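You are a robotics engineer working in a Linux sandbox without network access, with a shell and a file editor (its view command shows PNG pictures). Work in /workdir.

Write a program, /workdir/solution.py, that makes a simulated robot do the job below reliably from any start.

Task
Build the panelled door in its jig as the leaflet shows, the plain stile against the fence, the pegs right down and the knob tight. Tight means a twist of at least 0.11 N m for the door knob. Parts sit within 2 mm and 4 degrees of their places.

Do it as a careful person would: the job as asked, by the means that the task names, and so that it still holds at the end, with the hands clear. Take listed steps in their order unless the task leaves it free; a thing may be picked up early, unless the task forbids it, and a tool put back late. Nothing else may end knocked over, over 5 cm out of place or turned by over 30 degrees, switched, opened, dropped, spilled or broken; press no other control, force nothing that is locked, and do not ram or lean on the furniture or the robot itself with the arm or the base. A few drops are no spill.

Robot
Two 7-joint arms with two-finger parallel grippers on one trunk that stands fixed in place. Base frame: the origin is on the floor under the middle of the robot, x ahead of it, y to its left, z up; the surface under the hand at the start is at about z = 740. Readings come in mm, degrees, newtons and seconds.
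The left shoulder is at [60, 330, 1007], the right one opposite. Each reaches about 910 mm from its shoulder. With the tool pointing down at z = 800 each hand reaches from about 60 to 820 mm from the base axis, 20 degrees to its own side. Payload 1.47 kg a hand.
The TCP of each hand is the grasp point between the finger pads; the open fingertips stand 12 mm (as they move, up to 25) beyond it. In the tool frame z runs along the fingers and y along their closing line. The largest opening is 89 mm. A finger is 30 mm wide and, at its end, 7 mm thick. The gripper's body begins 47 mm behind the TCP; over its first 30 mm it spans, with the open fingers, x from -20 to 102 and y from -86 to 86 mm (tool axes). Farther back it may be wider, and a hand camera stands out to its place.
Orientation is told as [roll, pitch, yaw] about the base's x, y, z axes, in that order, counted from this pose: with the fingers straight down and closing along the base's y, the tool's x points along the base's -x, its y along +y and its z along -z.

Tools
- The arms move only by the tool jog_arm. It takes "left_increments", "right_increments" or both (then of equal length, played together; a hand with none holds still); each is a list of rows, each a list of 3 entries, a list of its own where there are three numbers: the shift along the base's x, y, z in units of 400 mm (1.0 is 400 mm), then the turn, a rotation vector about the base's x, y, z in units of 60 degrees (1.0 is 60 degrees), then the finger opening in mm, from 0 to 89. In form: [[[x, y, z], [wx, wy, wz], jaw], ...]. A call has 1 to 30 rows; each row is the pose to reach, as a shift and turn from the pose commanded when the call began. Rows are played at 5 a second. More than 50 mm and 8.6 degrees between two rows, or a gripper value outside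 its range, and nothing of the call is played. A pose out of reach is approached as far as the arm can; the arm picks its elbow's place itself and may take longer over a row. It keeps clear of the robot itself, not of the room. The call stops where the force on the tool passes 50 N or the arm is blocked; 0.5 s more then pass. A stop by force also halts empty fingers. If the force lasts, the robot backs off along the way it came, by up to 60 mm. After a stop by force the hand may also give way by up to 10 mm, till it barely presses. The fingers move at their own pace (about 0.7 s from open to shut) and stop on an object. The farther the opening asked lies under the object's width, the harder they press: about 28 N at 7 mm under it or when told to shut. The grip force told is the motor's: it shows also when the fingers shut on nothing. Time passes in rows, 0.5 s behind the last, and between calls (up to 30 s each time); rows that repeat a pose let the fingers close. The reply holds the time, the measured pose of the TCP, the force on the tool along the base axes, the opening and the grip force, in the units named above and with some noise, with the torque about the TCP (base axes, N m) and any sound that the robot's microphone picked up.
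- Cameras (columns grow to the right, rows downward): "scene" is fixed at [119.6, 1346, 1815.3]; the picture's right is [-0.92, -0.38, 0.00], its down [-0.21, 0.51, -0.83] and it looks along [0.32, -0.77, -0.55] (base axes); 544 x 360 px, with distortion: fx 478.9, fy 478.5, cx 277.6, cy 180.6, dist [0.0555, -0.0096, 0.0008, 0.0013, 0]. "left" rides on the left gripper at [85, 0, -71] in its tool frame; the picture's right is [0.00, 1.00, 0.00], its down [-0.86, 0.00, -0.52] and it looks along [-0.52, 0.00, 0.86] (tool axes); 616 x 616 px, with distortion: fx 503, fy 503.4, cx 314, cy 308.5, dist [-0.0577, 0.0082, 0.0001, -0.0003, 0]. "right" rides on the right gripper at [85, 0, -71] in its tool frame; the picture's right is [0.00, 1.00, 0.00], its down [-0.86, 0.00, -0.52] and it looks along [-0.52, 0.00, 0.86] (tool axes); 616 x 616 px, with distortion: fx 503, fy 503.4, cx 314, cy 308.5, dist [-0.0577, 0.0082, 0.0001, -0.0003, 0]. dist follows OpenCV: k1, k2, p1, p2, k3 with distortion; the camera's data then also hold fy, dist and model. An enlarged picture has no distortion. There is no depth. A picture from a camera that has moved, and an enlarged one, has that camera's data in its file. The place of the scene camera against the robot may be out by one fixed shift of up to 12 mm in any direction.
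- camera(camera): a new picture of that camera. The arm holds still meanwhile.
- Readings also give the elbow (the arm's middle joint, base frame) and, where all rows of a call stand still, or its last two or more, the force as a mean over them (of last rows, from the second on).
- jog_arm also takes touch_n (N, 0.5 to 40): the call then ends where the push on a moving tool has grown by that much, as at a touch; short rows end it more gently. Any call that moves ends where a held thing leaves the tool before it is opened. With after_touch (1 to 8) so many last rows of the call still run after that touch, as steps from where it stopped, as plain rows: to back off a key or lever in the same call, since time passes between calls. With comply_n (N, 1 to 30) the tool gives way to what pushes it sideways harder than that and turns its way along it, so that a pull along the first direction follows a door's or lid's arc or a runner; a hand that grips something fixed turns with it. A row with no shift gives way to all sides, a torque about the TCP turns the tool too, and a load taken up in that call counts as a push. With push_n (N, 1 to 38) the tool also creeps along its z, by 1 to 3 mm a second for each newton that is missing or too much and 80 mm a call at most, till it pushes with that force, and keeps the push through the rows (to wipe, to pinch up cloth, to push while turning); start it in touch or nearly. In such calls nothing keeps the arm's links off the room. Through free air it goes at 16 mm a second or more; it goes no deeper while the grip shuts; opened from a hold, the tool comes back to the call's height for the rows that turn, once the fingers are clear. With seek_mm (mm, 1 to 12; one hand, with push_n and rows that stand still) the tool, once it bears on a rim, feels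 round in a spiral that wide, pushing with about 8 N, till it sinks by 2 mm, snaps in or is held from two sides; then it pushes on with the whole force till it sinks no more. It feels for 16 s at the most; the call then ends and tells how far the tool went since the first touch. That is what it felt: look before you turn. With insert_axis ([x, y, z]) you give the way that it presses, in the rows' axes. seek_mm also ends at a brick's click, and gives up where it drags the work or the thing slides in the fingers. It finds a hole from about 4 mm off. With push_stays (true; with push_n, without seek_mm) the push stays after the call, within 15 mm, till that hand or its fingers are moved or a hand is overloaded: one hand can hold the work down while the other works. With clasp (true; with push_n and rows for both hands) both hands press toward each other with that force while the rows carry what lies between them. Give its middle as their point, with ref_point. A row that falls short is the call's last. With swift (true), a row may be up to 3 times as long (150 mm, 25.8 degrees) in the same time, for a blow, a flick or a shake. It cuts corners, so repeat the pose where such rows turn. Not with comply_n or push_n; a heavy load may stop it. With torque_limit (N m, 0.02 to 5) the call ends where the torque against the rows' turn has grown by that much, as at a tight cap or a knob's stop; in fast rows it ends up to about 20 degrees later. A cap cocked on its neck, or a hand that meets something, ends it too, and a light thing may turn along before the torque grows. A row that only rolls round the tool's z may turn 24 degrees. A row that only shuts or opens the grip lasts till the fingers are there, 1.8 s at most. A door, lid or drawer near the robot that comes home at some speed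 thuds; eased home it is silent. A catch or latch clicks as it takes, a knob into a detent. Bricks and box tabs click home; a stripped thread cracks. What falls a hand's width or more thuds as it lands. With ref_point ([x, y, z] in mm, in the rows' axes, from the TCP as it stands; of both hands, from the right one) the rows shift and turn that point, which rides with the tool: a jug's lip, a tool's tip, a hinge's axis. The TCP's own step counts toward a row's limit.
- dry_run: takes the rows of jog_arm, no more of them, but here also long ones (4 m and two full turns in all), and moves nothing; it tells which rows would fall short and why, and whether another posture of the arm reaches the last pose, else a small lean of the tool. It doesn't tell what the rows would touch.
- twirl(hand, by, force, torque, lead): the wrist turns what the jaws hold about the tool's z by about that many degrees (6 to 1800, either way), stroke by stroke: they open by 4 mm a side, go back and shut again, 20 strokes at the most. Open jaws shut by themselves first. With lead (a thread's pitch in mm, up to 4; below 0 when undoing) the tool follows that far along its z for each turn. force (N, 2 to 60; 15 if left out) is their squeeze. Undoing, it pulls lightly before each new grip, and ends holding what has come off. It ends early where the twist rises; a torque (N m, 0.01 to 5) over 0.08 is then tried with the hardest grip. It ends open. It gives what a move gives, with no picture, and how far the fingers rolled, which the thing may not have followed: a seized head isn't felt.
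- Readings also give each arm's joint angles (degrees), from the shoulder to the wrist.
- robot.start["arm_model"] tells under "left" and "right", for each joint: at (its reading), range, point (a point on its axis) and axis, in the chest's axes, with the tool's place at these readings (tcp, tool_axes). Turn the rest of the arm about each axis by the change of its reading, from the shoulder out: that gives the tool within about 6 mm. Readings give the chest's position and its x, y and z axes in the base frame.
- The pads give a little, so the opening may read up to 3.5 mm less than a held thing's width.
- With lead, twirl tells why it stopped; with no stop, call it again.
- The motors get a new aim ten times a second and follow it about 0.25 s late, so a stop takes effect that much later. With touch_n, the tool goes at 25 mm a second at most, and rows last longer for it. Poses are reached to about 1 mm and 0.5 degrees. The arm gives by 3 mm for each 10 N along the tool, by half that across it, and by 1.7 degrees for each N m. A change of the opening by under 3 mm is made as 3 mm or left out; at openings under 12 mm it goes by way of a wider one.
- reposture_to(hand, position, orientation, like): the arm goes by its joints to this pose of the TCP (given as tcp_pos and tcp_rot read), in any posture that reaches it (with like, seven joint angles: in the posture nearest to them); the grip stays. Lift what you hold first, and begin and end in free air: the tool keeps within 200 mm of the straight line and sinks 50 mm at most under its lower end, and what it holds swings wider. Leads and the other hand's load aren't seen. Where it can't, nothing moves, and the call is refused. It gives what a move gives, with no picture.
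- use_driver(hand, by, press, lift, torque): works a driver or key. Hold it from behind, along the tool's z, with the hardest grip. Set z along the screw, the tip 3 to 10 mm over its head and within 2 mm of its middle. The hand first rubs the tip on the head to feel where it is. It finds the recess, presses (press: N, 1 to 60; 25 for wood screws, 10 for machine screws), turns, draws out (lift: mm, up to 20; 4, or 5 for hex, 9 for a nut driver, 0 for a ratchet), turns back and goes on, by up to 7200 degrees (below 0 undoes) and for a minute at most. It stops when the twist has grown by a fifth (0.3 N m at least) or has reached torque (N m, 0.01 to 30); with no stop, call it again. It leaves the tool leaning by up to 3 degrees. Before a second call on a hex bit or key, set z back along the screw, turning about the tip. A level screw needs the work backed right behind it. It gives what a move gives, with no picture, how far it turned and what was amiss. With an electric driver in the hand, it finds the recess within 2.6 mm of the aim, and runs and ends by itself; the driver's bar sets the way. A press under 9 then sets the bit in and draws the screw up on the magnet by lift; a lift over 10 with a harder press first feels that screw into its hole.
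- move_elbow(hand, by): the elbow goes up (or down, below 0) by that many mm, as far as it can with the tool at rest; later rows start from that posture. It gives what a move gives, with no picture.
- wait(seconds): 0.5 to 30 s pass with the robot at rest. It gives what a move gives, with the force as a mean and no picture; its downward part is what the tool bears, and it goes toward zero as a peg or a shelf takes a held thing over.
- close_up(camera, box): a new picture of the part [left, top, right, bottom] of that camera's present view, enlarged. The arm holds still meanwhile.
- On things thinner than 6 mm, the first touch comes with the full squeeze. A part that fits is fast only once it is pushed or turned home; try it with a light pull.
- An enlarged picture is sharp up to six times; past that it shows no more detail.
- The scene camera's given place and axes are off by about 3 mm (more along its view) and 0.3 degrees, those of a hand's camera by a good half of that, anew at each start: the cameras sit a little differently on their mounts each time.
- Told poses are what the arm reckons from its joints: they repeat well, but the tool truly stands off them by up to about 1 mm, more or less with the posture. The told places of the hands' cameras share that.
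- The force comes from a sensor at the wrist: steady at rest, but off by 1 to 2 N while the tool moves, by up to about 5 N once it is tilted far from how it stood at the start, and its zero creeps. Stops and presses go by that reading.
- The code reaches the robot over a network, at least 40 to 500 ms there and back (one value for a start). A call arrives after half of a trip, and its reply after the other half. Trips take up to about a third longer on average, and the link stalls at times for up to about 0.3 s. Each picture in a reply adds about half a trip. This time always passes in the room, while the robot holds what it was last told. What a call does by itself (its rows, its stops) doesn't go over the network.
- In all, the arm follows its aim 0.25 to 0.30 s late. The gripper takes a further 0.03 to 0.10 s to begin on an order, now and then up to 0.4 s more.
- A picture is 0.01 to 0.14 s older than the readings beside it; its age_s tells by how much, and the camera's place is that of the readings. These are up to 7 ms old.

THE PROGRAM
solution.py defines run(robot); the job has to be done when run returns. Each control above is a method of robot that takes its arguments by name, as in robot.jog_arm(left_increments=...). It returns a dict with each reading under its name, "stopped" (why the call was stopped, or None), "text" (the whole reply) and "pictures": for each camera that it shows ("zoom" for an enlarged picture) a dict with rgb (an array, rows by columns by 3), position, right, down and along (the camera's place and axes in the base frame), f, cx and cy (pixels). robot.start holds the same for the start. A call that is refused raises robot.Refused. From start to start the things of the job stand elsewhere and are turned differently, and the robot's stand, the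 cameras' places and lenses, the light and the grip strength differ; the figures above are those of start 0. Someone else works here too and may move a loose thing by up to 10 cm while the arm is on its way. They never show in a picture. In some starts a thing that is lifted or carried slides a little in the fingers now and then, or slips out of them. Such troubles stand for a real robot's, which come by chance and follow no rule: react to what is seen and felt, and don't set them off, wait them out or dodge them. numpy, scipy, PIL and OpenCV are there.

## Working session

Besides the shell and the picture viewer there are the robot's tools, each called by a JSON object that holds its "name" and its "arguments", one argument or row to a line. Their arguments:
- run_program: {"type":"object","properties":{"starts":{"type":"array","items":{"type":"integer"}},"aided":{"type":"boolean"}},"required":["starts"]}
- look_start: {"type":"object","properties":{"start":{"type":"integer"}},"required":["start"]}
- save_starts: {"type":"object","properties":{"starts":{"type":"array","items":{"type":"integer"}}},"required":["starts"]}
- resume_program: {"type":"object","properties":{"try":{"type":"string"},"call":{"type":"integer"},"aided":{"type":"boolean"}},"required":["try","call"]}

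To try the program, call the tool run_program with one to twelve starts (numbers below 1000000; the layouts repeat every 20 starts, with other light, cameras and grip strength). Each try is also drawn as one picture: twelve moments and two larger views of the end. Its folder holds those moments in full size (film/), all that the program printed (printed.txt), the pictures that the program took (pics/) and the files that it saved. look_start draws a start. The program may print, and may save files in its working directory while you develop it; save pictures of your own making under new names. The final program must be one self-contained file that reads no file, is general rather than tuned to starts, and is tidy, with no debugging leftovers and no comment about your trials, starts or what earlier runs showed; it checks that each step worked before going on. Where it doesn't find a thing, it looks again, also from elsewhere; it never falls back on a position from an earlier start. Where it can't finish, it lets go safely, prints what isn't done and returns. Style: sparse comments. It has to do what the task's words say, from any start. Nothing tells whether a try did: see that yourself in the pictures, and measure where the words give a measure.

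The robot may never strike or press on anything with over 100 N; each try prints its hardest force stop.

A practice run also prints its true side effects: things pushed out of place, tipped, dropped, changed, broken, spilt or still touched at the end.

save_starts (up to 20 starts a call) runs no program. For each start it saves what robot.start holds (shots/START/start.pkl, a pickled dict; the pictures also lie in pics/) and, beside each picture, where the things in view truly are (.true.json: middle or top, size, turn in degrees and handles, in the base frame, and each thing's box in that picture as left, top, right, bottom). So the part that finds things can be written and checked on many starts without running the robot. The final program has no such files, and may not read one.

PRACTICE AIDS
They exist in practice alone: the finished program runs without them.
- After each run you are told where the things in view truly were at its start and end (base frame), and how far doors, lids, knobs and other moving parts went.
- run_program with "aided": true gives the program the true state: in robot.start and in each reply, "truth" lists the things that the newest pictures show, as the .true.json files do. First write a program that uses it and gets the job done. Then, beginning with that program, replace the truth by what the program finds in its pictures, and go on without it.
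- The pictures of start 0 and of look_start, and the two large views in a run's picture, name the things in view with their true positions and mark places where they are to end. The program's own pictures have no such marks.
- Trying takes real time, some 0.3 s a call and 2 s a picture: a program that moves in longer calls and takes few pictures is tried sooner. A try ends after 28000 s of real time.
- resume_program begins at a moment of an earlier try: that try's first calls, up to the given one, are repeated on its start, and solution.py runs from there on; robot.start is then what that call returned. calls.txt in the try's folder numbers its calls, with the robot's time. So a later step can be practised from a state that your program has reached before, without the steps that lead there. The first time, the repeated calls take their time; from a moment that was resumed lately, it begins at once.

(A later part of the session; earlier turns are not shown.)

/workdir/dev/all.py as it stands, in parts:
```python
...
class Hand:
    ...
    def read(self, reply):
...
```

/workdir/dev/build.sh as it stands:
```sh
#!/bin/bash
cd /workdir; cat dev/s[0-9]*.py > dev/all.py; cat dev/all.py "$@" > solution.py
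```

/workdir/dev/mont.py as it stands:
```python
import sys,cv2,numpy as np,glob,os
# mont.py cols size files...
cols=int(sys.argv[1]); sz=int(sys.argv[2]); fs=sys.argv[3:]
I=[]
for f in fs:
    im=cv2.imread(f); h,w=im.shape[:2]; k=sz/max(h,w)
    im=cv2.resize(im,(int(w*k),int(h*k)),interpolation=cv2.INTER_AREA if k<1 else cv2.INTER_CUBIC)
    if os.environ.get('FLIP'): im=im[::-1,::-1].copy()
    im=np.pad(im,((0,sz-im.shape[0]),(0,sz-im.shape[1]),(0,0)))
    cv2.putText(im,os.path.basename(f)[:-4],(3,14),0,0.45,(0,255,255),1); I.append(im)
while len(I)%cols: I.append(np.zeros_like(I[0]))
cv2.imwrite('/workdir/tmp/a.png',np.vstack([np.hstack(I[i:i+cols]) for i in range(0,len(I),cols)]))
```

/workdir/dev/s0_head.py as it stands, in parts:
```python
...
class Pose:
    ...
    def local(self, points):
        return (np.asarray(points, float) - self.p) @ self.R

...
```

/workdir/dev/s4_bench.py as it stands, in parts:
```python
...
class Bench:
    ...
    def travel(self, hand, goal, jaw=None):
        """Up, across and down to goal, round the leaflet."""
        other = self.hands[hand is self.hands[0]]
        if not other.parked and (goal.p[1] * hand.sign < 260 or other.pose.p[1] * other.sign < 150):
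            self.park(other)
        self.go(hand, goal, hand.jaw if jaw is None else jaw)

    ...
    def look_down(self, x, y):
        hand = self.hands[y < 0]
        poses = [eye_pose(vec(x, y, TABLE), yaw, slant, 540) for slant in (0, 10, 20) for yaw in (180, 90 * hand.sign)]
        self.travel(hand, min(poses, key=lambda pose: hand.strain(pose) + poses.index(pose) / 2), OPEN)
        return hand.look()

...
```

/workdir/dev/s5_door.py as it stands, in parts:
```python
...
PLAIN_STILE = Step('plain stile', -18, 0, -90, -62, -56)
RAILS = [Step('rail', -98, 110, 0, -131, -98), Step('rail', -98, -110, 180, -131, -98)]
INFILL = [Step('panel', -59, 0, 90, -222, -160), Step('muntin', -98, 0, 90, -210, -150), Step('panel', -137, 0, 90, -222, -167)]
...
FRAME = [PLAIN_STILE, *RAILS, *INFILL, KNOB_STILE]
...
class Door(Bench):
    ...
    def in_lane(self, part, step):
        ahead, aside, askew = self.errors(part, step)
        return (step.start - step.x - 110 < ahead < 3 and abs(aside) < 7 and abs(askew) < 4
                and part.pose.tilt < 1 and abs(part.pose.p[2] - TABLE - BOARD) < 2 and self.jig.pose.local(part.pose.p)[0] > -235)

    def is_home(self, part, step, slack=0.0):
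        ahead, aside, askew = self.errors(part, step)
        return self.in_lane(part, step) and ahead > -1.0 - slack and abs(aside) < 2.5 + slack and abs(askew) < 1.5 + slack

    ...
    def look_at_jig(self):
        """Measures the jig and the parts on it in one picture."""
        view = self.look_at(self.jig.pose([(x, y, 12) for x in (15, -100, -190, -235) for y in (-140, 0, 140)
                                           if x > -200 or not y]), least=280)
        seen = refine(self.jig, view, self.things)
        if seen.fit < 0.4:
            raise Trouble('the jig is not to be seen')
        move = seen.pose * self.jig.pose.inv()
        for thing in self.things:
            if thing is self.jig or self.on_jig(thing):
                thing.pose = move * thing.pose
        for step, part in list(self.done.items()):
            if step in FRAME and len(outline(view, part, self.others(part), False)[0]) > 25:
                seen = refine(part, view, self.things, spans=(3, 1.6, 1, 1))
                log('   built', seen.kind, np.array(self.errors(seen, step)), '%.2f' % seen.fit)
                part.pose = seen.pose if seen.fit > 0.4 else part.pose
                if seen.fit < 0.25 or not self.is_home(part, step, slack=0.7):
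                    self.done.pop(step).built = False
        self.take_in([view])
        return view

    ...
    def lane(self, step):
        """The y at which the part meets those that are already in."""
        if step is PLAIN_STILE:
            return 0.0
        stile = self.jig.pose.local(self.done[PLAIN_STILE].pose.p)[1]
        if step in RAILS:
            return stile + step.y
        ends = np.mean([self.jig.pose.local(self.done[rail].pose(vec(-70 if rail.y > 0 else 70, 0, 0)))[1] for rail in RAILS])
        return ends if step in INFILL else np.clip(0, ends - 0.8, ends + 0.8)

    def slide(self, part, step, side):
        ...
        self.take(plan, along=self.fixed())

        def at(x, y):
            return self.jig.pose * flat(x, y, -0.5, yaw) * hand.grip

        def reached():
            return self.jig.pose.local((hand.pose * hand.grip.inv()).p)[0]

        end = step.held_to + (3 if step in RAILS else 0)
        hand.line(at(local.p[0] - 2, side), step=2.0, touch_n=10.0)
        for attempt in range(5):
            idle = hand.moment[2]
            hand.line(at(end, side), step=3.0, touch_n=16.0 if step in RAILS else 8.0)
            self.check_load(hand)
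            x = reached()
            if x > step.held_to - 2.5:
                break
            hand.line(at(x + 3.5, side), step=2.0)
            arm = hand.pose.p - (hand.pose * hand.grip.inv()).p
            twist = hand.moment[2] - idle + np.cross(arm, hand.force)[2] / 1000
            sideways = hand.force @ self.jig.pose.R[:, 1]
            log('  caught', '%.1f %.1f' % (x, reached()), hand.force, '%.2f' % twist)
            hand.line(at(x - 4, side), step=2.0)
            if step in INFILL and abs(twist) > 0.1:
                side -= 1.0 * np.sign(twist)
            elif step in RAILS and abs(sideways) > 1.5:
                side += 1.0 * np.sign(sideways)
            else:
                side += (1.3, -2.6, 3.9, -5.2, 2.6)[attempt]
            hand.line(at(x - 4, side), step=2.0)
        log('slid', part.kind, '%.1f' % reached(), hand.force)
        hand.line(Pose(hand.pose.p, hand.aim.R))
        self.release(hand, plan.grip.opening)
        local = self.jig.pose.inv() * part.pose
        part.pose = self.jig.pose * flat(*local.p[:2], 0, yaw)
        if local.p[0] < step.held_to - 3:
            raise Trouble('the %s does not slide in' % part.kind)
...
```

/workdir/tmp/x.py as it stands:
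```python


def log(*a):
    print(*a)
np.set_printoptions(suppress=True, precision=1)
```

```bash
cd /workdir && python3 - <<'E'
import re
p='dev/s4_bench.py'; s=open(p).read()
s=s.replace("hand = self.hands[y < 0]","hand = self.hands[0 if y >= 0 else 1]")
s=s.replace("other = self.hands[hand is self.hands[0]]","other = self.hands[1 - self.hands.index(hand)]")
open(p,'w').write(s)
p='dev/s5_door.py'; s=open(p).read()
s=s.replace("return self.in_lane(part, step) and ahead > -1.0 - slack and abs(aside) < 2.5 + slack and abs(askew) < 1.5 + slack",
"return self.in_lane(part, step) and ahead > -1.0 - slack and abs(aside) < 3 + slack and abs(askew) < 1.5 + slack")
s=s.replace("if step in FRAME and len(outline","if step in FRAME and step not in INFILL and len(outline")
s=s.replace("""        if step is PLAIN_STILE:
            return 0.0
        stile = self.jig.pose.local(self.done[PLAIN_STILE].pose.p)[1]
        if step in RAILS:
            return stile + step.y
""","""        if step is PLAIN_STILE or step in RAILS:
            return step.y
""")
s=s.replace("return ends if step in INFILL else np.clip(0, ends - 0.8, ends + 0.8)","return np.clip(0, ends - 0.4, ends + 0.4)")
s=s.replace("""            log('  caught', '%.1f %.1f' % (x, reached()), hand.force, '%.2f' % twist)
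""","""            log('  caught', '%.1f %.1f' % (x, reached()), hand.force, '%.2f' % twist)
            if reached() > x + 2.2:
                continue
""")
s=s.replace("side -= 1.0 * np.sign(twist)","side -= 0.7 * np.sign(twist)")
s=s.replace("for attempt in range(5):","for attempt in range(7):").replace("side += (1.3, -2.6, 3.9, -5.2, 2.6)[attempt]","side = lane + (1, -1, 2, -2)[attempt % 4]")
s=s.replace("        end = step.held_to + (3 if step in RAILS else 0)\n","        lane, end = side, step.held_to + (3 if step in RAILS else 0)\n")
open(p,'w').write(s)
E
dev/build.sh tmp/x.py
```

```text
(no output)
```

{"name": "run_program", "arguments": {
  "starts": [2,4]
}}

```text
start 2: the program ran to its end; ended at 653 s after 296 calls; force stops 0; side effects: none; picture: runs/016_start2/film.png
truly, at the start (base frame, mm): plain stile middle [620.0, 257.0, 749.0], turned -179.0 degrees; knob stile middle [578.0, -153.0, 755.0], turned -6.0 degrees; muntin middle [659.0, -420.0, 749.0], turned 179.0 degrees; door rail middle [613.0, 352.0, 749.0], turned 81.0 degrees; door panel middle [687.0, 480.0, 748.0], turned 166.0 degrees; door rail middle [654.0, -234.0, 749.0], turned -92.0 degrees; door panel middle [640.0, -316.0, 748.0], turned 0.0 degrees; walnut peg middle [556.0, 537.0, 760.0], turned -125.0 degrees; walnut peg middle [480.0, 420.0, 764.0], turned -90.0 degrees; walnut peg middle [480.0, 380.0, 764.0], turned -90.0 degrees; walnut peg middle [480.0, 340.0, 764.0], turned -90.0 degrees; door knob middle [490.0, -267.0, 754.0], turned 59.0 degrees
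truly, at the end (base frame, mm): plain stile middle [682.0, 49.0, 761.0], turned -90.0 degrees; knob stile middle [521.0, 49.0, 767.0], turned 91.0 degrees; muntin middle [602.0, 49.0, 761.0], turned -90.0 degrees; door rail middle [601.0, 159.0, 761.0], turned 90.0 degrees; door panel middle [641.0, 49.0, 760.0], turned 90.0 degrees; door rail middle [603.0, -61.0, 761.0], turned -90.0 degrees; door panel middle [564.0, 49.0, 760.0], turned 90.0 degrees; walnut peg middle [526.0, 158.0, 772.0], turned -122.0 degrees; door knob middle [519.0, 49.0, 784.0], turned 90.0 degrees
.38]
left_moment: [0.02, 0.03, 0.0]
left_finger_gap: 88.8
left_gripper_force: 0.0
left_joint angles: [51.9, -45.4, -54.0, 123.1, -35.2, 88.2, -20.9]
left_elbow: [-22.0, 503.0, 1235.0]
right_tcp_pos: [520.9, 49.2, 811.4]
right_tcp_rot: [0.7, 0.1, 29.8]
right_contact_force: [0.6, 0.2, 0.1]
right_mean force: [0.63, 0.2, 0.0]
right_moment: [-0.03, 0.08, -0.01]
right_finger_gap: 44.4
right_gripper_force: 0.1
right_joint angles: [62.6, 38.1, -28.6, 94.9, 22.7, 52.8, 175.4]
right_elbow: [182.2, -149.1, 1209.2]
chest position: [-0.0, -0.0, 1007.0]
chest axes: [[1.0, 0.0, 0.0], [0.0, 1.0, 0.0], [0.0, 0.0, 1.0]]
fingers rolled: 1110.0
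strokes: 7 [-3.1 -0.4  3.8]
t: 613.7
left_tcp_pos: [400.0, 480.4, 1039.6]
left_tcp_rot: [0.1, 0.0, 149.9]
left_contact_force: [-0.3, 0.0, -0.2]
left_mean force: [-0.34, -0.01, -0.13]
left_moment: [0.04, -0.01, 0.0]
left_finger_gap: 88.8
left_gripper_force: 0.0
left_joint angles: [51.8, -45.3, -54.0, 123.1, -35.1, 88.1, -20.9]
left_elbow: [-22.0, 503.0, 1235.0]
right_tcp_pos: [518.8, 48.3, 812.1]
right_tcp_rot: [0.4, -0.2, 39.3]
right_contact_force: [1.2, 0.2, -0.2]
right_mean force: [0.89, -0.03, 0.26]
right_moment: [-0.06, 0.18, 0.0]
right_finger_gap: 44.4
right_gripper_force: 0.1
right_joint angles: [57.6, 35.9, -21.8, 96.1, 16.8, 51.0, 169.6]
right_elbow: [190.0, -161.9, 1216.1]
chest position: [-0.0, -0.0, 1007.0]
chest axes: [[1.0, 0.0, 0.0], [0.0, 1.0, 0.0], [0.0, 0.0, 1.0]]
fingers rolled: 890.0
strokes: 6 [-5.2 -1.3  4.5]
t: 645.9
left_tcp_pos: [400.0, 480.4, 1039.6]
left_tcp_rot: [0.1, 0.0, 149.9]
left_contact_force: [-0.1, 0.2, -0.6]
left_mean force: [-0.21, 0.14, -0.61]
left_moment: [0.0, 0.0, 0.0]
left_finger_gap: 88.8
left_gripper_force: 0.1
left_joint angles: [51.8, -45.3, -54.0, 123.1, -35.1, 88.1, -21.0]
left_elbow: [-22.0, 503.0, 1235.0]
right_tcp_pos: [518.4, 48.7, 811.7]
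right_tcp_rot: [-0.7, -0.5, 170.0]
right_contact_force: [1.0, 0.3, 0.3]
right_mean force: [0.9, 0.22, 0.1]
right_moment: [-0.05, 0.15, -0.01]
right_finger_gap: 44.4
right_gripper_force: 0.1
right_joint angles: [36.3, 33.8, 3.5, 96.7, -1.5, 49.3, 50.2]
right_elbow: [225.1, -205.1, 1220.9]
chest position: [-0.0, -0.0, 1007.0]
chest axes: [[1.0, 0.0, 0.0], [0.0, 1.0, 0.0], [0.0, 0.0, 1.0]]
fingers rolled: 133.0
strokes: 4
stopped: the twist at the wrist rose to the torque asked for [-5.6 -0.9  4.1]
   built plain stile [-1.1  1.2  0. ] 0.89
   built rail [ 0.8 -0.8 -0. ] 0.99
   built rail [ 0.2 -0.5  0.1] 0.99
   built knob stile [-3.5 -1.1  0.5] 0.92

start 4: the program crashed; ended at 627 s after 325 calls; force stops 0; side effects: none; picture: runs/016_start4/film.png
truly, at the start (base frame, mm): plain stile middle [489.0, 157.0, 749.0], turned 7.0 degrees; knob stile middle [508.0, -267.0, 755.0], turned 174.0 degrees; muntin middle [481.0, -535.0, 749.0], turned -10.0 degrees; door rail middle [543.0, 230.0, 749.0], turned 88.0 degrees; door panel middle [631.0, 339.0, 748.0], turned 20.0 degrees; door rail middle [535.0, -335.0, 749.0], turned -90.0 degrees; door panel middle [538.0, -425.0, 748.0], turned -11.0 degrees; walnut peg middle [452.0, 422.0, 760.0], turned -39.0 degrees; walnut peg middle [380.0, 320.0, 764.0], turned -90.0 degrees; walnut peg middle [380.0, 280.0, 764.0], turned -90.0 degrees; walnut peg middle [380.0, 240.0, 764.0], turned -90.0 degrees; door knob middle [375.0, -364.0, 754.0], turned -57.0 degrees; leaflet middle [820.0, -40.0, 873.0], turned -98.0 degrees
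truly, at the end (base frame, mm): 
0, tilt 0.0) 22 5.0
over peg stile [-0.6 -0.6 -0. ] 0.92 held [-0.2  0.   0. ] 0.8 0.42
  in 18 [-0.2 -0.4 18. ] [-0.1  0.1  0.1]
  in 16 [-0.1 -0.5 16. ] [-0.1  0.  -0.1]
  in 14 [ 0.8  0.2 13.8] [-0.3 -0.4  0.2]
  in 12 [-0.2 -0.5 12. ] [-0.1  0.   0.5]
  in 10 [ 0.4  0.3 10.1] [ 0.4 -0.4  0.3]
  in 8 [-0.1  0.5  8.2] [-0.1  0.1  0.1]
  in 6 [-0.3  0.2  5.6] [ 0.1 -0.3 -0.1]
  in 4 [ 0.7 -0.4  4. ] [-0.3  0.   0.1]
  in 2 [-0.2  0.1  2.7] [ 0.2 -0.1  0.2]
  in 0 [-0.3  0.3  0.3] [0.1 0.  0.2]
  in -2 [-0.1 -0.1 -0.1] [-0.9  0.6  3.6]
  in -4 [ 0.5 -0.2 -0.2] [-1.9  1.3  6.6]
take peg (452.2, 422.2, 740.0 | yaw 0.0, tilt 0.0) left fit 0.64 [-0.7 -0.  -0. ] (0.0, 0.0, 50.0 | yaw -150.0, tilt 0.0) 22 5.0
TROUBLE the peg is no longer between the fingers
found peg (484.7, 146.6, 745.0 | yaw 132.0, tilt 90.0) 0.93
take peg (380.0, 280.0, 744.0 | yaw 0.0, tilt 0.0) left fit 0.67 [ 0.1 -0.2 -0. ] (0.0, 0.0, 50.0 | yaw -150.0, tilt 0.0) 22 5.1
over peg stile [-0.5 -0.5 -0. ] 1.00 held [-0.1 -0.   0.1] 0.3 0.41
  in 18 [ 0.2  0.1 18.1] [-0.1 -0.1  0.4]
  in 16 [ 0.1 -0.1 16.1] [-0.1 -0.3  0.1]
  in 14 [ 0.2 -0.3 13.8] [-0.1 -0.3  0.2]
  in 12 [-0.2 -0.3 12.1] [-0.4 -0.1 -0.1]
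  in 10 [-0.2  0.1 10.4] [0.1 0.1 0.1]
  in 8 [-0.2  0.2  8. ] [-0.2 -0.2  0.3]
  in 6 [-0.1  0.   6. ] [ 0.  -0.1  0.4]
  in 4 [ 0.  -0.1  4.6] [-0.2  0.   0.4]
  in 2 [-0.2 -0.1  2.1] [ 0.1  0.3 -0.1]
  in 0 [0.  0.1 0. ] [-1.  -0.3  0.6]
  in -2 [ 0.   0.1 -0.2] [-1.5  0.9  3.7]
  in -4 [ 0.1  0.  -0.2] [-2.7  2.4  7.1]
take peg (484.7, 146.6, 745.0 | yaw 132.0, tilt 90.0) left fit 0.98 [-0.1 -0.4  0. ] (-24.0, 0.0, 36.3 | yaw -0.0, tilt 35.0) 22 3.9
set peg stopped in r [-0.1  0.1  0. ] [-0.1  0.   0.4]
take peg (381.4, -9.5, 752.1 | yaw -0.0, tilt 0.0) right fit 0.44 [-0.3 -0.5 -0. ] (0.0, 0.0, 50.0 | yaw 135.0, tilt 0.0) 22 5.0
TROUBLE the peg is not where it was
go left fell short (584.4, 448.1, 1128.6 | yaw 169.7, tilt 20.8) (683.9, 430.7, 1175.6 | yaw 180.0, tilt 31.2) [-8.0, 44.7, -40.8, 27.3, -137.8, -95.6, 145.7]
Traceback (most recent call last):
  File "solution.py", line 1446, in run
    Door(robot).build()
    ~~~~~~~~~~~~~~~~~^^
  File "solution.py", line 1435, in build
    raise GiveUp('no %s is to be found' % step.kind)
<run_path>.GiveUp: no peg is to be found
```

```bash
cd /workdir && grep -v "^found\|^left_\|^right_j\|^right_e\|^chest" runs/016_start2/printed.txt | awk '/take panel/{c++} c>=3' | cut -c1-170 | head -150
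```

```text
take panel (639.2, -316.1, 740.0 | yaw 179.9, tilt 0.0) right fit 1.00 [ 1.  -0.1 -0. ] (0.0, 0.0, 23.3 | yaw -0.0, tilt 0.0) 70 0.3
set panel stopped in r [ 0.3  0.4 -0. ] [ 0.2 -0.1  0. ]
   built plain stile [-0.  -0.7 -0. ] 0.62
   built rail [ 0.4 -0.3 -0.3] 0.98
   built rail [ 0.3 -0.6  0.2] 1.00
lane panel [-84.8   0.5  -0.4] 0.0
take panel (481.0, 50.3, 752.0 | yaw -90.4, tilt 0.0) right fit 1.00 [ 0.6  0.3 -0. ] (0.0, 0.0, 23.3 | yaw -0.0, tilt 0.0) 70 0.1
slid panel -166.6 [ 0.1 -0.3  0.4]
pushed panel right -0.1 [ 0.1 -0.5  0.2] None
   built plain stile [-0.  -0.8  0.1] 0.73
   built rail [ 0.3 -0.2 -0.4] 1.00
   built rail [ 0.4 -0.8  0.3] 0.98
HOME panel [ 0.   0.1 -0. ]
take knob stile (577.6, -152.6, 740.0 | yaw -6.2, tilt 0.0) right fit 1.00 [-0.2 -0.4  0. ] (0.0, 0.0, 26.9 | yaw 180.0, tilt 0.0) 48 0.4
set knob stile stopped in r [ 1.1  0.6 -0.2] [ 0.3 -0.1  0.7]
   built plain stile [ 0.  -0.7  0. ] 0.73
   built rail [ 0.5 -0.2 -0.4] 1.00
   built rail [ 0.3 -0.5  0.3] 0.97
lane knob stile [-33.5   1.6   0.2] 0.0
take knob stile (491.5, 51.0, 752.0 | yaw 90.2, tilt 0.0) right fit 1.00 [-0.   0.9 -0. ] (0.0, 0.0, 26.9 | yaw 180.0, tilt 0.0) 48 0.1
slid knob stile -207.4 [-0.3  0.   2. ]
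pushed knob stile right -0.6 [-0.7  0.   0. ] stopped in
   built plain stile [-0.1 -0.8 -0. ] 0.66
   built rail [ 0.6 -0.3 -0.1] 1.00
   built rail [ 0.2 -0.4 -0. ] 1.00
HOME knob stile [ 0.5 -0.3 -0. ]
take peg (480.2, 340.1, 744.0 | yaw 0.0, tilt 0.0) left fit 0.87 [-0.3 -0.1  0. ] (-5.2, 0.0, 49.4 | yaw 180.0, tilt 12.0) 22 8.6
over peg stile [ 0.2  0.4 -0. ] 0.97 held [-0.2 -0.   0.1] 0.6 0.68
  in 18 [ 0.4  0.4 17.7] [-0.3  0.2 -0.4]
  in 16 [ 0.3  0.5 16. ] [-0.2 -0.2  0.1]
  in 14 [ 0.3  0.5 13.6] [ 0.  -0.2  0. ]
  in 12 [-0.6  0.1 11.5] [-0.2  0.2 -0.5]
  in 10 [-0.4 -0.2  9.9] [-0.1 -0.1 -0.3]
  in 8 [-0.1 -0.2  8. ] [-0.2  0.  -0.4]
  in 6 [-0.1 -0.2  5.8] [ 0.   0.1 -0.3]
  in 4 [ 0.1 -0.3  4. ] [-0.1  0.2 -0.1]
  in 2 [-0.  -0.4  2.5] [-0.3  0.1 -0.3]
  in 0 [-0.4  0.8  0.2] [-0.1  0.3  0.8]
  in -2 [ 0.1 -0.4  0.1] [-0.6  0.9  2.8]
  in -4 [ 0.3 -0.5 -0. ] [-2.3  1.9  5.5]
take peg (480.4, 420.1, 744.0 | yaw 0.0, tilt 0.0) left fit 0.72 [-0.6 -0.5  0. ] (0.0, 0.0, 50.0 | yaw -150.0, tilt 0.0) 22 5.0
over peg stile [-0.2  0.3 -0. ] 0.89 held [-0.3  0.   0.2] 0.9 0.33
  in 18 [ 0.4 -0.1 18.1] [-0.2  0.3 -0.1]
  in 16 [ 0.4 -0.  16.2] [-0.4  0.1 -0.5]
  in 14 [-0.4 -0.  14.1] [-0.3  0.2 -0.2]
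  in 12 [-0.5  0.1 12. ] [-0.3  0.1 -0.5]
  in 10 [ 0.   0.3 10. ] [-0.1  0.2 -0.1]
  in 8 [0.1 0.2 7.7] [-0.3  0.6  0.1]
  in 6 [-0.7  0.1  5.7] [-0.1  0.1  0. ]
  in 4 [ 0.5 -0.2  4.7] [-0.5  0.2  0.1]
  in 2 [ 0.4 -0.   2.1] [-0.2  0.4 -0.5]
  in 0 [-0.5 -0.2 -0.1] [ 0.4  0.4 -0.3]
  in -2 [-0.3 -0.  -0.1] [-1.3  0.5  2.8]
  in -4 [ 0.   0.1 -0.1] [-2.2  0.5  5.7]
take peg (556.7, 536.9, 740.0 | yaw -0.0, tilt 0.0) left fit 1.00 [-0.1 -0.6  0. ] (0.0, 0.0, 50.0 | yaw -75.0, tilt 0.0) 22 5.0
over peg stile [-0.2 -0.3 -0. ] 1.00 held [-0.3  0.   0.5] 0.7 0.33
  in 18 [ 0.2  0.  17.8] [-0.3  0.2 -0.2]
  in 16 [-0.4 -0.4 15.9] [-0.3  0.3 -0.3]
  in 14 [-0.5  0.  13.7] [-0.3  0.4 -0.3]
  in 12 [-0.4  0.  12.6] [-0.3  0.4 -0.1]
  in 10 [-0.4  0.2 10.2] [-0.4  0.5 -0.2]
  in 8 [-0.1  0.   8.1] [-0.3  0.3 -0.3]
  in 6 [-0.3 -0.1  5.7] [-0.5  0.2 -0.4]
  in 4 [-0.2  0.1  3.7] [-0.1  0.2 -0.1]
  in 2 [-0.1 -0.2  1.6] [-0.4  0.3 -0.2]
  in 0 [0.1 0.1 0.3] [-0.2  0.4 -0.3]
  in -2 [ 0.1  0.  -0.2] [-1.2  1.   2.6]
  in -4 [ 0.3 -0.2 -0.2] [-2.8  1.8  6.7]
take peg (480.4, 380.0, 744.0 | yaw 0.0, tilt 0.0) left fit 0.70 [-0.7 -0.4  0. ] (0.0, 0.0, 50.0 | yaw -150.0, tilt 0.0) 22 5.0
over peg stile [-1.  -0.4  0. ] 1.00 held [-0.5 -0.  -0.3] 1.0 0.26
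  in 18 [ 0.3 -0.2 17.6] [-0.2  0.1 -0.2]
  in 16 [ 0.1  0.7 16.6] [-0.2  0.  -0.2]
  in 14 [ 0.1 -0.6 14.2] [-0.3  0.3 -0.1]
  in 12 [-0.3  0.2 12.1] [-0.4 -0.2 -0.2]
  in 10 [-0.2  0.4  9.8] [-0.4  0.2  0. ]
  in 8 [ 0.3 -0.4  7.9] [-0.3  0.1  0. ]
  in 6 [ 0.  -0.3  5.8] [-0.3  0.3 -0.5]
  in 4 [ 0.1 -0.4  4.5] [-0.5  0.2 -0.3]
  in 2 [-0.1  0.4  2.1] [-0.5 -0.4 -0.3]
  in 0 [ 0.   0.4 -0. ] [-0.3  0.  -0.2]
  in -2 [ 0.1  0.3 -0.1] [-2.1  0.8  4.2]
  in -4 [ 0.6  0.3 -0.1] [-3.3  1.3  7.9]
take knob (490.2, -265.7, 740.0 | yaw 0.0, tilt 0.0) right fit 0.88 [ 0.5 -1.1 -0. ] (0.0, 0.0, 37.8 | yaw -150.0, tilt 0.0) 42 2.6
over knob stile [ 0.3 -0.  -0. ] 1.00 held [0.4 0.  0.3] 1.3 1.00
knob on stopped in row 9 (right hand): the force on the tool changed by as much as was asked; the commanded pose now lies on the row's line, as far along as the tool got 
t: 552.7
right_tcp_pos: [520.9, 49.2, 811.4]
right_tcp_rot: [0.7, 0.1, 29.8]
right_contact_force: [0.6, 0.2, 0.1]
right_mean force: [0.63, 0.2, 0.0]
right_moment: [-0.03, 0.08, -0.01]
right_finger_gap: 44.4
right_gripper_force: 0.1
fingers rolled: 1110.0
strokes: 7 [-3.1 -0.4  3.8]
t: 613.7
right_tcp_pos: [518.8, 48.3, 812.1]
right_tcp_rot: [0.4, -0.2, 39.3]
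right_contact_force: [1.2, 0.2, -0.2]
right_mean force: [0.89, -0.03, 0.26]
right_moment: [-0.06, 0.18, 0.0]
right_finger_gap: 44.4
right_gripper_force: 0.1
fingers rolled: 890.0
strokes: 6 [-5.2 -1.3  4.5]
t: 645.9
right_tcp_pos: [518.4, 48.7, 811.7]
right_tcp_rot: [-0.7, -0.5, 170.0]
right_contact_force: [1.0, 0.3, 0.3]
right_mean force: [0.9, 0.22, 0.1]
right_moment: [-0.05, 0.15, -0.01]
right_finger_gap: 44.4
right_gripper_force: 0.1
fingers rolled: 133.0
strokes: 4
stopped: the twist at the wrist rose to the torque asked for [-5.6 -0.9  4.1]
   built plain stile [-1.1  1.2  0. ] 0.89
   built rail [ 0.8 -0.8 -0. ] 0.99
   built rail [ 0.2 -0.5  0.1] 0.99
   built knob stile [-3.5 -1.1  0.5] 0.92
```

View /workdir/runs/016_start2/film.png

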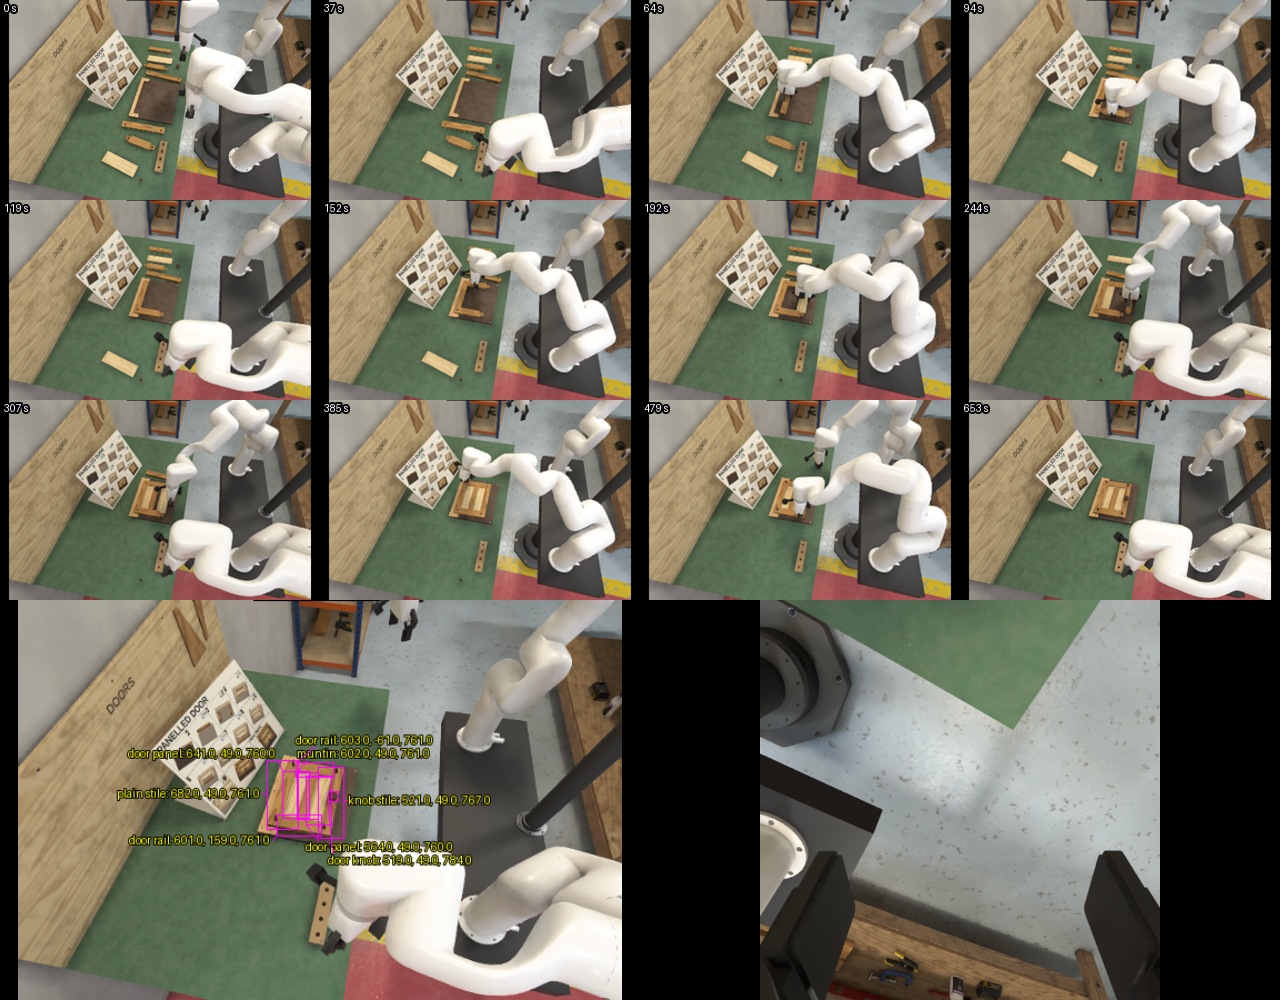

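```bash
cd /workdir && grep "knob on" runs/016_start2/printed.txt; tail -22 runs/016_start2/calls.txt | cut -c1-260; ls runs/016_start2/pics/*.png | tail -5; python3 dev/mont.py 2 616 $(ls runs/016_start2/pics/*.png | tail -2)
```

```text
knob on stopped in row 9 (right hand): the force on the tool changed by as much as was asked; the commanded pose now lies on the row's line, as far along as the tool got [-0.1 -0.2  6.1] [0.5 0.  0.8]
275 467.6 s jog_arm
276 468.5 s jog_arm
277 469.2 s jog_arm
278 470.1 s jog_arm
279 471.3 s jog_arm
280 473.5 s jog_arm
281 473.6 s camera
282 475.0 s jog_arm
283 477.2 s jog_arm
284 478.8 s jog_arm
285 481.9 s jog_arm
286 485.7 s jog_arm
287 485.8 s camera
288 487.6 s jog_arm
289 489.9 s jog_arm
290 552.7 s twirl
291 613.7 s twirl
292 645.9 s twirl
293 648.5 s jog_arm
294 648.5 s camera
295 649.7 s jog_arm
296 653.1 s jog_arm
runs/016_start2/pics/297_left.png
runs/016_start2/pics/303_left.png
runs/016_start2/pics/320_right.png
runs/016_start2/pics/327_right.png
runs/016_start2/pics/337_right.png
```

View /workdir/tmp/a.png

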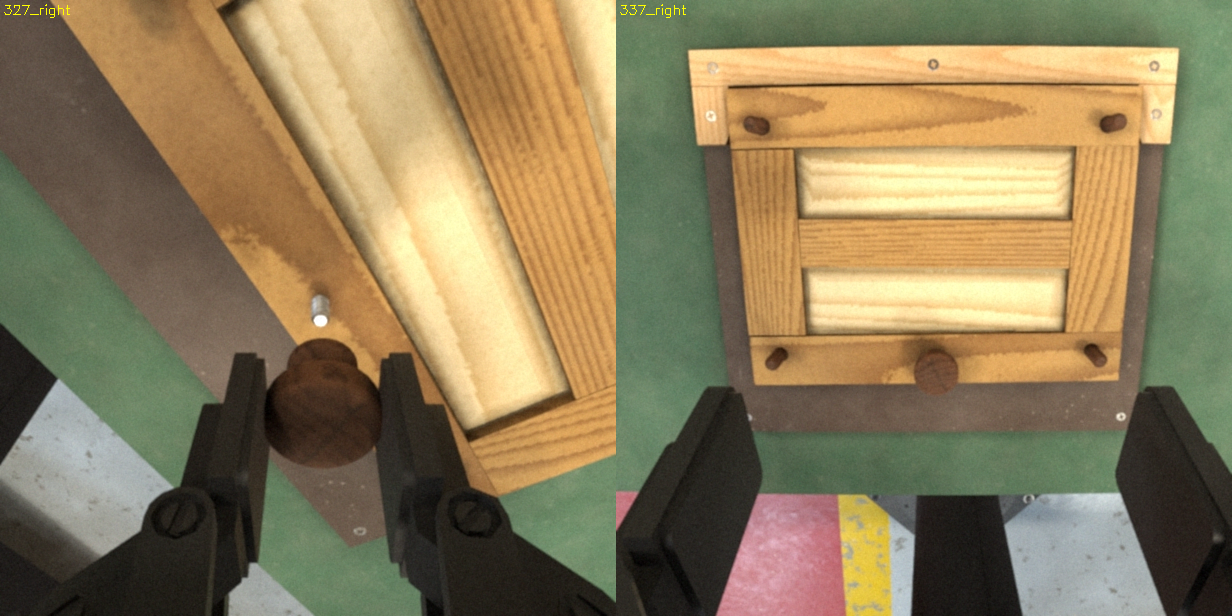

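```bash
cd /workdir && cat > tmp/e1.py <<'E'
import numpy as np
np.set_printoptions(suppress=True, precision=2)
def run(robot):
    r=robot.start
    P=lambda r: np.array(r['right_tcp_pos'])
    p0=P(r); aim=p0.copy(); print('start',p0,r['right_tcp_rot'],r['right_finger_gap'])
    def go(goal,step,jaw,**k):
        nonlocal aim
        n=int(np.linalg.norm(goal-aim)/step)+1
        r=robot.jog_arm(right_increments=[[((goal-aim)*i/n/400).tolist(),[0,0,0],jaw] for i in range(1,n+1)],**k)
        aim=P(r) if r['stopped'] else goal.copy()
        return r
    for d in [(3,0),(2,0),(-2,0),(1.3,0),(-1.3,0),(0,2),(0,-2),(0,1.3),(0,-1.3),(0,0)]:
        top=p0+(*d,0)
        go(top,6,20)
        r=go(top-(0,0,16),2,20,touch_n=4.0)
        print(d,P(r)-p0+(0,0,16),r['right_contact_force'],r['right_finger_gap'],r['text'].count('sound'))
        if d!=(0,0): go(aim*(1,1,0)+(0,0,p0[2]),6,20)
    base=p0-(0,0,16); turned=0
    for i in range(9):
        r=robot.twirl(hand='right',by=360,force=15,torque=0.2,lead=1.0)
        turned+=r['fingers rolled']
        print(i,P(r)-base,r['right_tcp_rot'],r['right_finger_gap'],r['fingers rolled'],r['strokes'],r['stopped'],r['t'],r['right_joint angles'][6])
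        if i==0: print([k for k in r if 'left' not in k])
        if r['stopped']: print(r['text'][-400:]); break
        aim=P(r); go(base+(0,0,max(6-turned/360,0)),3,r['right_finger_gap'])
    aim=P(r); go(aim+(0,0,150),30,60)
E
cp tmp/e1.py solution.py
```

```text
(no output)
```

{"name": "resume_program", "arguments": {
  "try": "016_start2",
  "call": 288
}}

```text
start 2: the program ran to its end; ended at 719 s after 43 calls; force stops 0; side effects: none; picture: runs/017_start2/film.png
truly, at the start (base frame, mm): plain stile middle [620.0, 257.0, 749.0], turned -179.0 degrees; knob stile middle [578.0, -153.0, 755.0], turned -6.0 degrees; muntin middle [659.0, -420.0, 749.0], turned 179.0 degrees; door rail middle [613.0, 352.0, 749.0], turned 81.0 degrees; door panel middle [687.0, 480.0, 748.0], turned 166.0 degrees; door rail middle [654.0, -234.0, 749.0], turned -92.0 degrees; door panel middle [640.0, -316.0, 748.0], turned 0.0 degrees; walnut peg middle [556.0, 537.0, 760.0], turned -125.0 degrees; walnut peg middle [480.0, 420.0, 764.0], turned -90.0 degrees; walnut peg middle [480.0, 380.0, 764.0], turned -90.0 degrees; walnut peg middle [480.0, 340.0, 764.0], turned -90.0 degrees; door knob middle [490.0, -267.0, 754.0], turned 59.0 degrees
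truly, at the end (base frame, mm): plain stile middle [684.0, 49.0, 761.0], turned -90.0 degrees; knob stile middle [524.0, 48.0, 767.0], turned 91.0 degrees; muntin middle [604.0, 49.0, 761.0], turned -90.0 degrees; door rail middle [603.0, 159.0, 761.0], turned 90.0 degrees; door panel middle [643.0, 49.0, 760.0], turned 90.0 degrees; door rail middle [605.0, -61.0, 761.0], turned -90.0 degrees; door panel middle [566.0, 49.0, 760.0], turned 90.0 degrees; walnut peg middle [530.0, -60.0, 772.0], turned 170.0 degrees; walnut peg middle [678.0, 158.0, 772.0], turned -123.0 degrees; walnut peg middle [527.0, 157.0, 772.0], turned -123.0 degrees; walnut peg middle [680.0, -60.0, 772.0], turned -124.0 degrees; door knob middle [522.0, 48.0, 784.0], turned -115.0 degrees; leaflet middle [896.0, -49.0, 873.0], turned -101.0 degrees
start [524.   48.7 823.8] [-0.2, 0.0, -120.0] 29.7
(3, 0) [ 3.4  0.5 11.7] [0.6, -0.1, 0.7] 29.7 0
(2, 0) [ 1.8  0.5 11.7] [0.6, -0.1, 0.3] 29.7 0
(-2, 0) [-2.  -0.5 11.7] [0.7, 0.3, 0.3] 29.7 0
(1.3, 0) [ 0.5  0.7 11. ] [0.1, 0.4, 0.5] 29.7 0
(-1.3, 0) [-0.5 -0.8 11.6] [0.8, 0.1, 0.5] 29.7 0
(0, 2) [ 0.2  1.6 10.8] [0.5, -0.5, 0.2] 29.7 0
(0, -2) [ 0.1 -1.3 11.6] [0.7, 0.3, 0.6] 29.7 0
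(0, 1.3) [-0.1  1.1  5.8] [0.9, 0.3, 0.6] 29.7 0
(0, -1.3) [-0.2 -1.6 11.7] [0.8, 0.1, 0.4] 29.7 0
(0, 0) [-0.2  0.  11.7] [0.8, 0.4, 0.6] 29.7 0
0 [-0.4  0.3 10.5] [0.2, 0.0, 60.1] 44.4 360.0 3 None 538.7 142.1
['stopped', 'text', 't', 'right_tcp_pos', 'right_tcp_rot', 'right_contact_force', 'right_mean force', 'right_moment', 'right_finger_gap', 'right_gripper_force', 'right_joint angles', 'right_elbow', 'chest position', 'chest axes', 'fingers rolled', 'strokes', 'pictures']
1 [-2.2 -0.3  5.2] [0.3, 0.1, 60.0] 44.4 360.0 3 None 567.6 147.5
2 [-0.7  0.1  3.6] [0.4, 0.1, 60.0] 43.9 360.0 3 None 596.3 149.1
3 [-2.4 -1.2  2.4] [0.2, 0.0, 59.8] 43.9 360.0 3 None 625.4 150.3
4 [-0.8  0.2  1.1] [0.2, -0.1, 59.7] 43.9 360.0 3 None 654.1 150.8
5 [-1.7  0.   0.7] [0.3, -0.1, 59.4] 43.9 360.0 3 None 682.8 151.3
6 [-0.5 -0.2 -0.8] [-0.1, -0.6, -160.9] 43.2 209.0 4 the twist at the wrist rose to the torque asked for 716.8 24.0
rce: [0.98, 0.27, 0.07]
right_moment: [-0.06, 0.17, -0.02]
right_finger_gap: 43.2
right_gripper_force: 0.1
right_joint angles: [31.6, 35.8, 9.1, 94.5, -6.4, 50.7, 24.0]
right_elbow: [236.8, -210.7, 1214.0]
chest position: [-0.0, -0.0, 1007.0]
chest axes: [[1.0, 0.0, 0.0], [0.0, 1.0, 0.0], [0.0, 0.0, 1.0]]
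fingers rolled: 209.0
strokes: 4
stopped: the twist at the wrist rose to the torque asked for
```

```bash
cd /workdir && cat > tmp/e1.py <<'E'
import numpy as np
np.set_printoptions(suppress=True, precision=2)
def run(robot):
    r=robot.start
    P=lambda r: np.array(r['right_tcp_pos'])
    p0=P(r); aim=p0.copy(); print('start',p0,r['right_tcp_rot'],r['right_finger_gap'])
    def go(goal,step,jaw,**k):
        nonlocal aim
        n=int(np.linalg.norm(goal-aim)/step)+1
        r=robot.jog_arm(right_increments=[[((goal-aim)*i/n/400).tolist(),[0,0,0],jaw] for i in range(1,n+1)],**k)
        aim=P(r) if r['stopped'] else goal.copy()
        return r
    first=True
    for d in [(1.3,0),(0,-1.3),(-2,0),(0,2),(2,-2),(-3,1),(1,1)]:
        top=p0+(*d,0)
        go(top,6,20)
        r=go(top-(0,0,16),2,20,touch_n=4.0)
        print(d,P(r)-p0+(0,0,16),r['right_contact_force'],r['t'])
        r=robot.jog_arm(right_increments=[[[0,0,0],[0,0,0],20]]*2,push_n=8,seek_mm=4)
        print('    ',P(r)-p0+(0,0,16),r['right_tcp_rot'],r['right_contact_force'],r['t'],r['stopped'],{k:v for k,v in r.items() if not k.startswith(('left','right','chest')) and k not in('text','t','stopped','pictures')})
        if first: print(r['text'][-300:]); first=False
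        aim=P(r)
        go(aim*(1,1,0)+(0,0,p0[2]),6,20)
E
cp tmp/e1.py solution.py
```

```text
(no output)
```

{"name": "resume_program", "arguments": {
  "try": "016_start2",
  "call": 288
}}

```text
start 2: the program ran to its end; ended at 599 s after 28 calls; force stops 0; side effects: door knob is still touched; picture: runs/018_start2/film.png
truly, at the start (base frame, mm): plain stile middle [620.0, 257.0, 749.0], turned -179.0 degrees; knob stile middle [578.0, -153.0, 755.0], turned -6.0 degrees; muntin middle [659.0, -420.0, 749.0], turned 179.0 degrees; door rail middle [613.0, 352.0, 749.0], turned 81.0 degrees; door panel middle [687.0, 480.0, 748.0], turned 166.0 degrees; door rail middle [654.0, -234.0, 749.0], turned -92.0 degrees; door panel middle [640.0, -316.0, 748.0], turned 0.0 degrees; walnut peg middle [556.0, 537.0, 760.0], turned -125.0 degrees; walnut peg middle [480.0, 420.0, 764.0], turned -90.0 degrees; walnut peg middle [480.0, 380.0, 764.0], turned -90.0 degrees; walnut peg middle [480.0, 340.0, 764.0], turned -90.0 degrees; door knob middle [490.0, -267.0, 754.0], turned 59.0 degrees
truly, at the end (base frame, mm): plain stile middle [680.0, 51.0, 761.0], turned -92.0 degrees; knob stile middle [519.0, 63.0, 767.0], turned 88.0 degrees; muntin middle [600.0, 57.0, 761.0], turned -93.0 degrees; door rail middle [604.0, 167.0, 761.0], turned 86.0 degrees; door panel middle [639.0, 54.0, 760.0], turned 87.0 degrees; door rail middle [595.0, -53.0, 761.0], turned -94.0 degrees; door panel middle [562.0, 60.0, 760.0], turned 87.0 degrees; door knob middle [516.0, 45.0, 796.0], turned 97.0 degrees; leaflet middle [896.0, -49.0, 873.0], turned -101.0 degrees
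119.9] [1.0, 0.5, 0.8] 495.8 stopped in row 2 (right hand): it sank and bears again, or is held from two sides; the commanded pose is now the measured one {'the right tool went since the first touch': [-5.2, 3.5, -6.0], 'stopped in row 2 (right hand)': 'it sank and bears again, or is held from two sides; the commanded pose is now the measured one'}
0.0, -180.0]
the right tool went since the first touch: [-5.2, 3.5, -6.0]
chest position: [-0.0, -0.0, 1007.0]
chest axes: [[1.0, 0.0, 0.0], [0.0, 1.0, 0.0], [0.0, 0.0, 1.0]]
stopped in row 2 (right hand): it sank and bears again, or is held from two sides; the commanded pose is now the measured one
(0, -1.3) [ 0.4 -0.7 11.6] [0.7, 0.0, 0.4] 499.3
     [ 4.6 -4.1 -0.5] [-0.4, 0.1, -119.8] [0.8, -0.2, 0.7] 506.8 stopped in row 2 (right hand): it sank and bears again, or is held from two sides; the commanded pose is now the measured one {'the right tool went since the first touch': [3.9, -3.7, -11.8], 'stopped in row 2 (right hand)': 'it sank and bears again, or is held from two sides; the commanded pose is now the measured one'}
(-2, 0) [-1.6 -0.3 11.3] [0.6, 0.3, 0.5] 510.6
     [-8.6  3.5  5.3] [0.0, 0.1, -119.9] [1.0, 0.1, 0.4] 519.7 stopped in row 2 (right hand): it sank and bears again, or is held from two sides; the commanded pose is now the measured one {'the right tool went since the first touch': [-7.4, 3.7, -5.9], 'stopped in row 2 (right hand)': 'it sank and bears again, or is held from two sides; the commanded pose is now the measured one'}
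(0, 2) [ 0.   2.3 11.3] [0.6, 0.1, 0.5] 523.6
     [ 4.6 -1.2  0.2] [0.1, 0.0, -119.4] [0.3, 0.1, 1.2] 533.2 stopped in row 2 (right hand): it sank and bears again, or is held from two sides; the commanded pose is now the measured one {'the right tool went since the first touch': [4.5, -3.6, -11.1], 'stopped in row 2 (right hand)': 'it sank and bears again, or is held from two sides; the commanded pose is now the measured one'}
(2, -2) [ 2.4 -2.2  0.1] [0.8, 0.0, 0.5] 537.6
     [ 1.6  2.3 -1.9] [-0.1, 0.3, -119.2] [-2.8, -1.6, 8.2] 554.8 None {'the right tool went since the first touch': [-1.2, 4.4, -1.8]}
(-3, 1) [-2.2  0.2 -1.8] [-0.1, -0.6, 3.5] 559.2
     [-6.8 -3.4 -1.9] [0.3, 0.6, -117.9] [1.8, -2.0, 9.1] 576.2 None {'the right tool went since the first touch': [-4.9, -3.7, -0.2]}
(1, 1) [-1.9  0.9 -2.1] [1.1, 0.2, 0.3] 580.8
     [-5.1 -1.7 -2.1] [0.3, 0.8, -117.8] [2.4, 1.9, 7.3] 598.0 None {'the right tool went since the first touch': [-3.6, -2.8, -0.1]}
```

```bash
cd /workdir && ls runs/016_start4/pics/*.png | tail -32 | xargs -n1 basename | tr '\n' ' '; python3 dev/mont.py 3 500 runs/016_start2/pics/303_left.png $(ls runs/016_start4/pics/*.png | tail -21 | head -8)
```

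```text
177_left.png 189_right.png 191_right.png 206_right.png 209_right.png 220_right.png 228_right.png 232_right.png 237_right.png 255_left.png 261_left.png 279_left.png 289_left.png 291_left.png 293_left.png 298_left.png 316_left.png 328_right.png 333_right.png 335_right.png 338_left.png 340_left.png 343_right.png 346_right.png 348_left.png 351_left.png 354_right.png 356_right.png 362_left.png 365_left.png 368_right.png 370_right.png 
```

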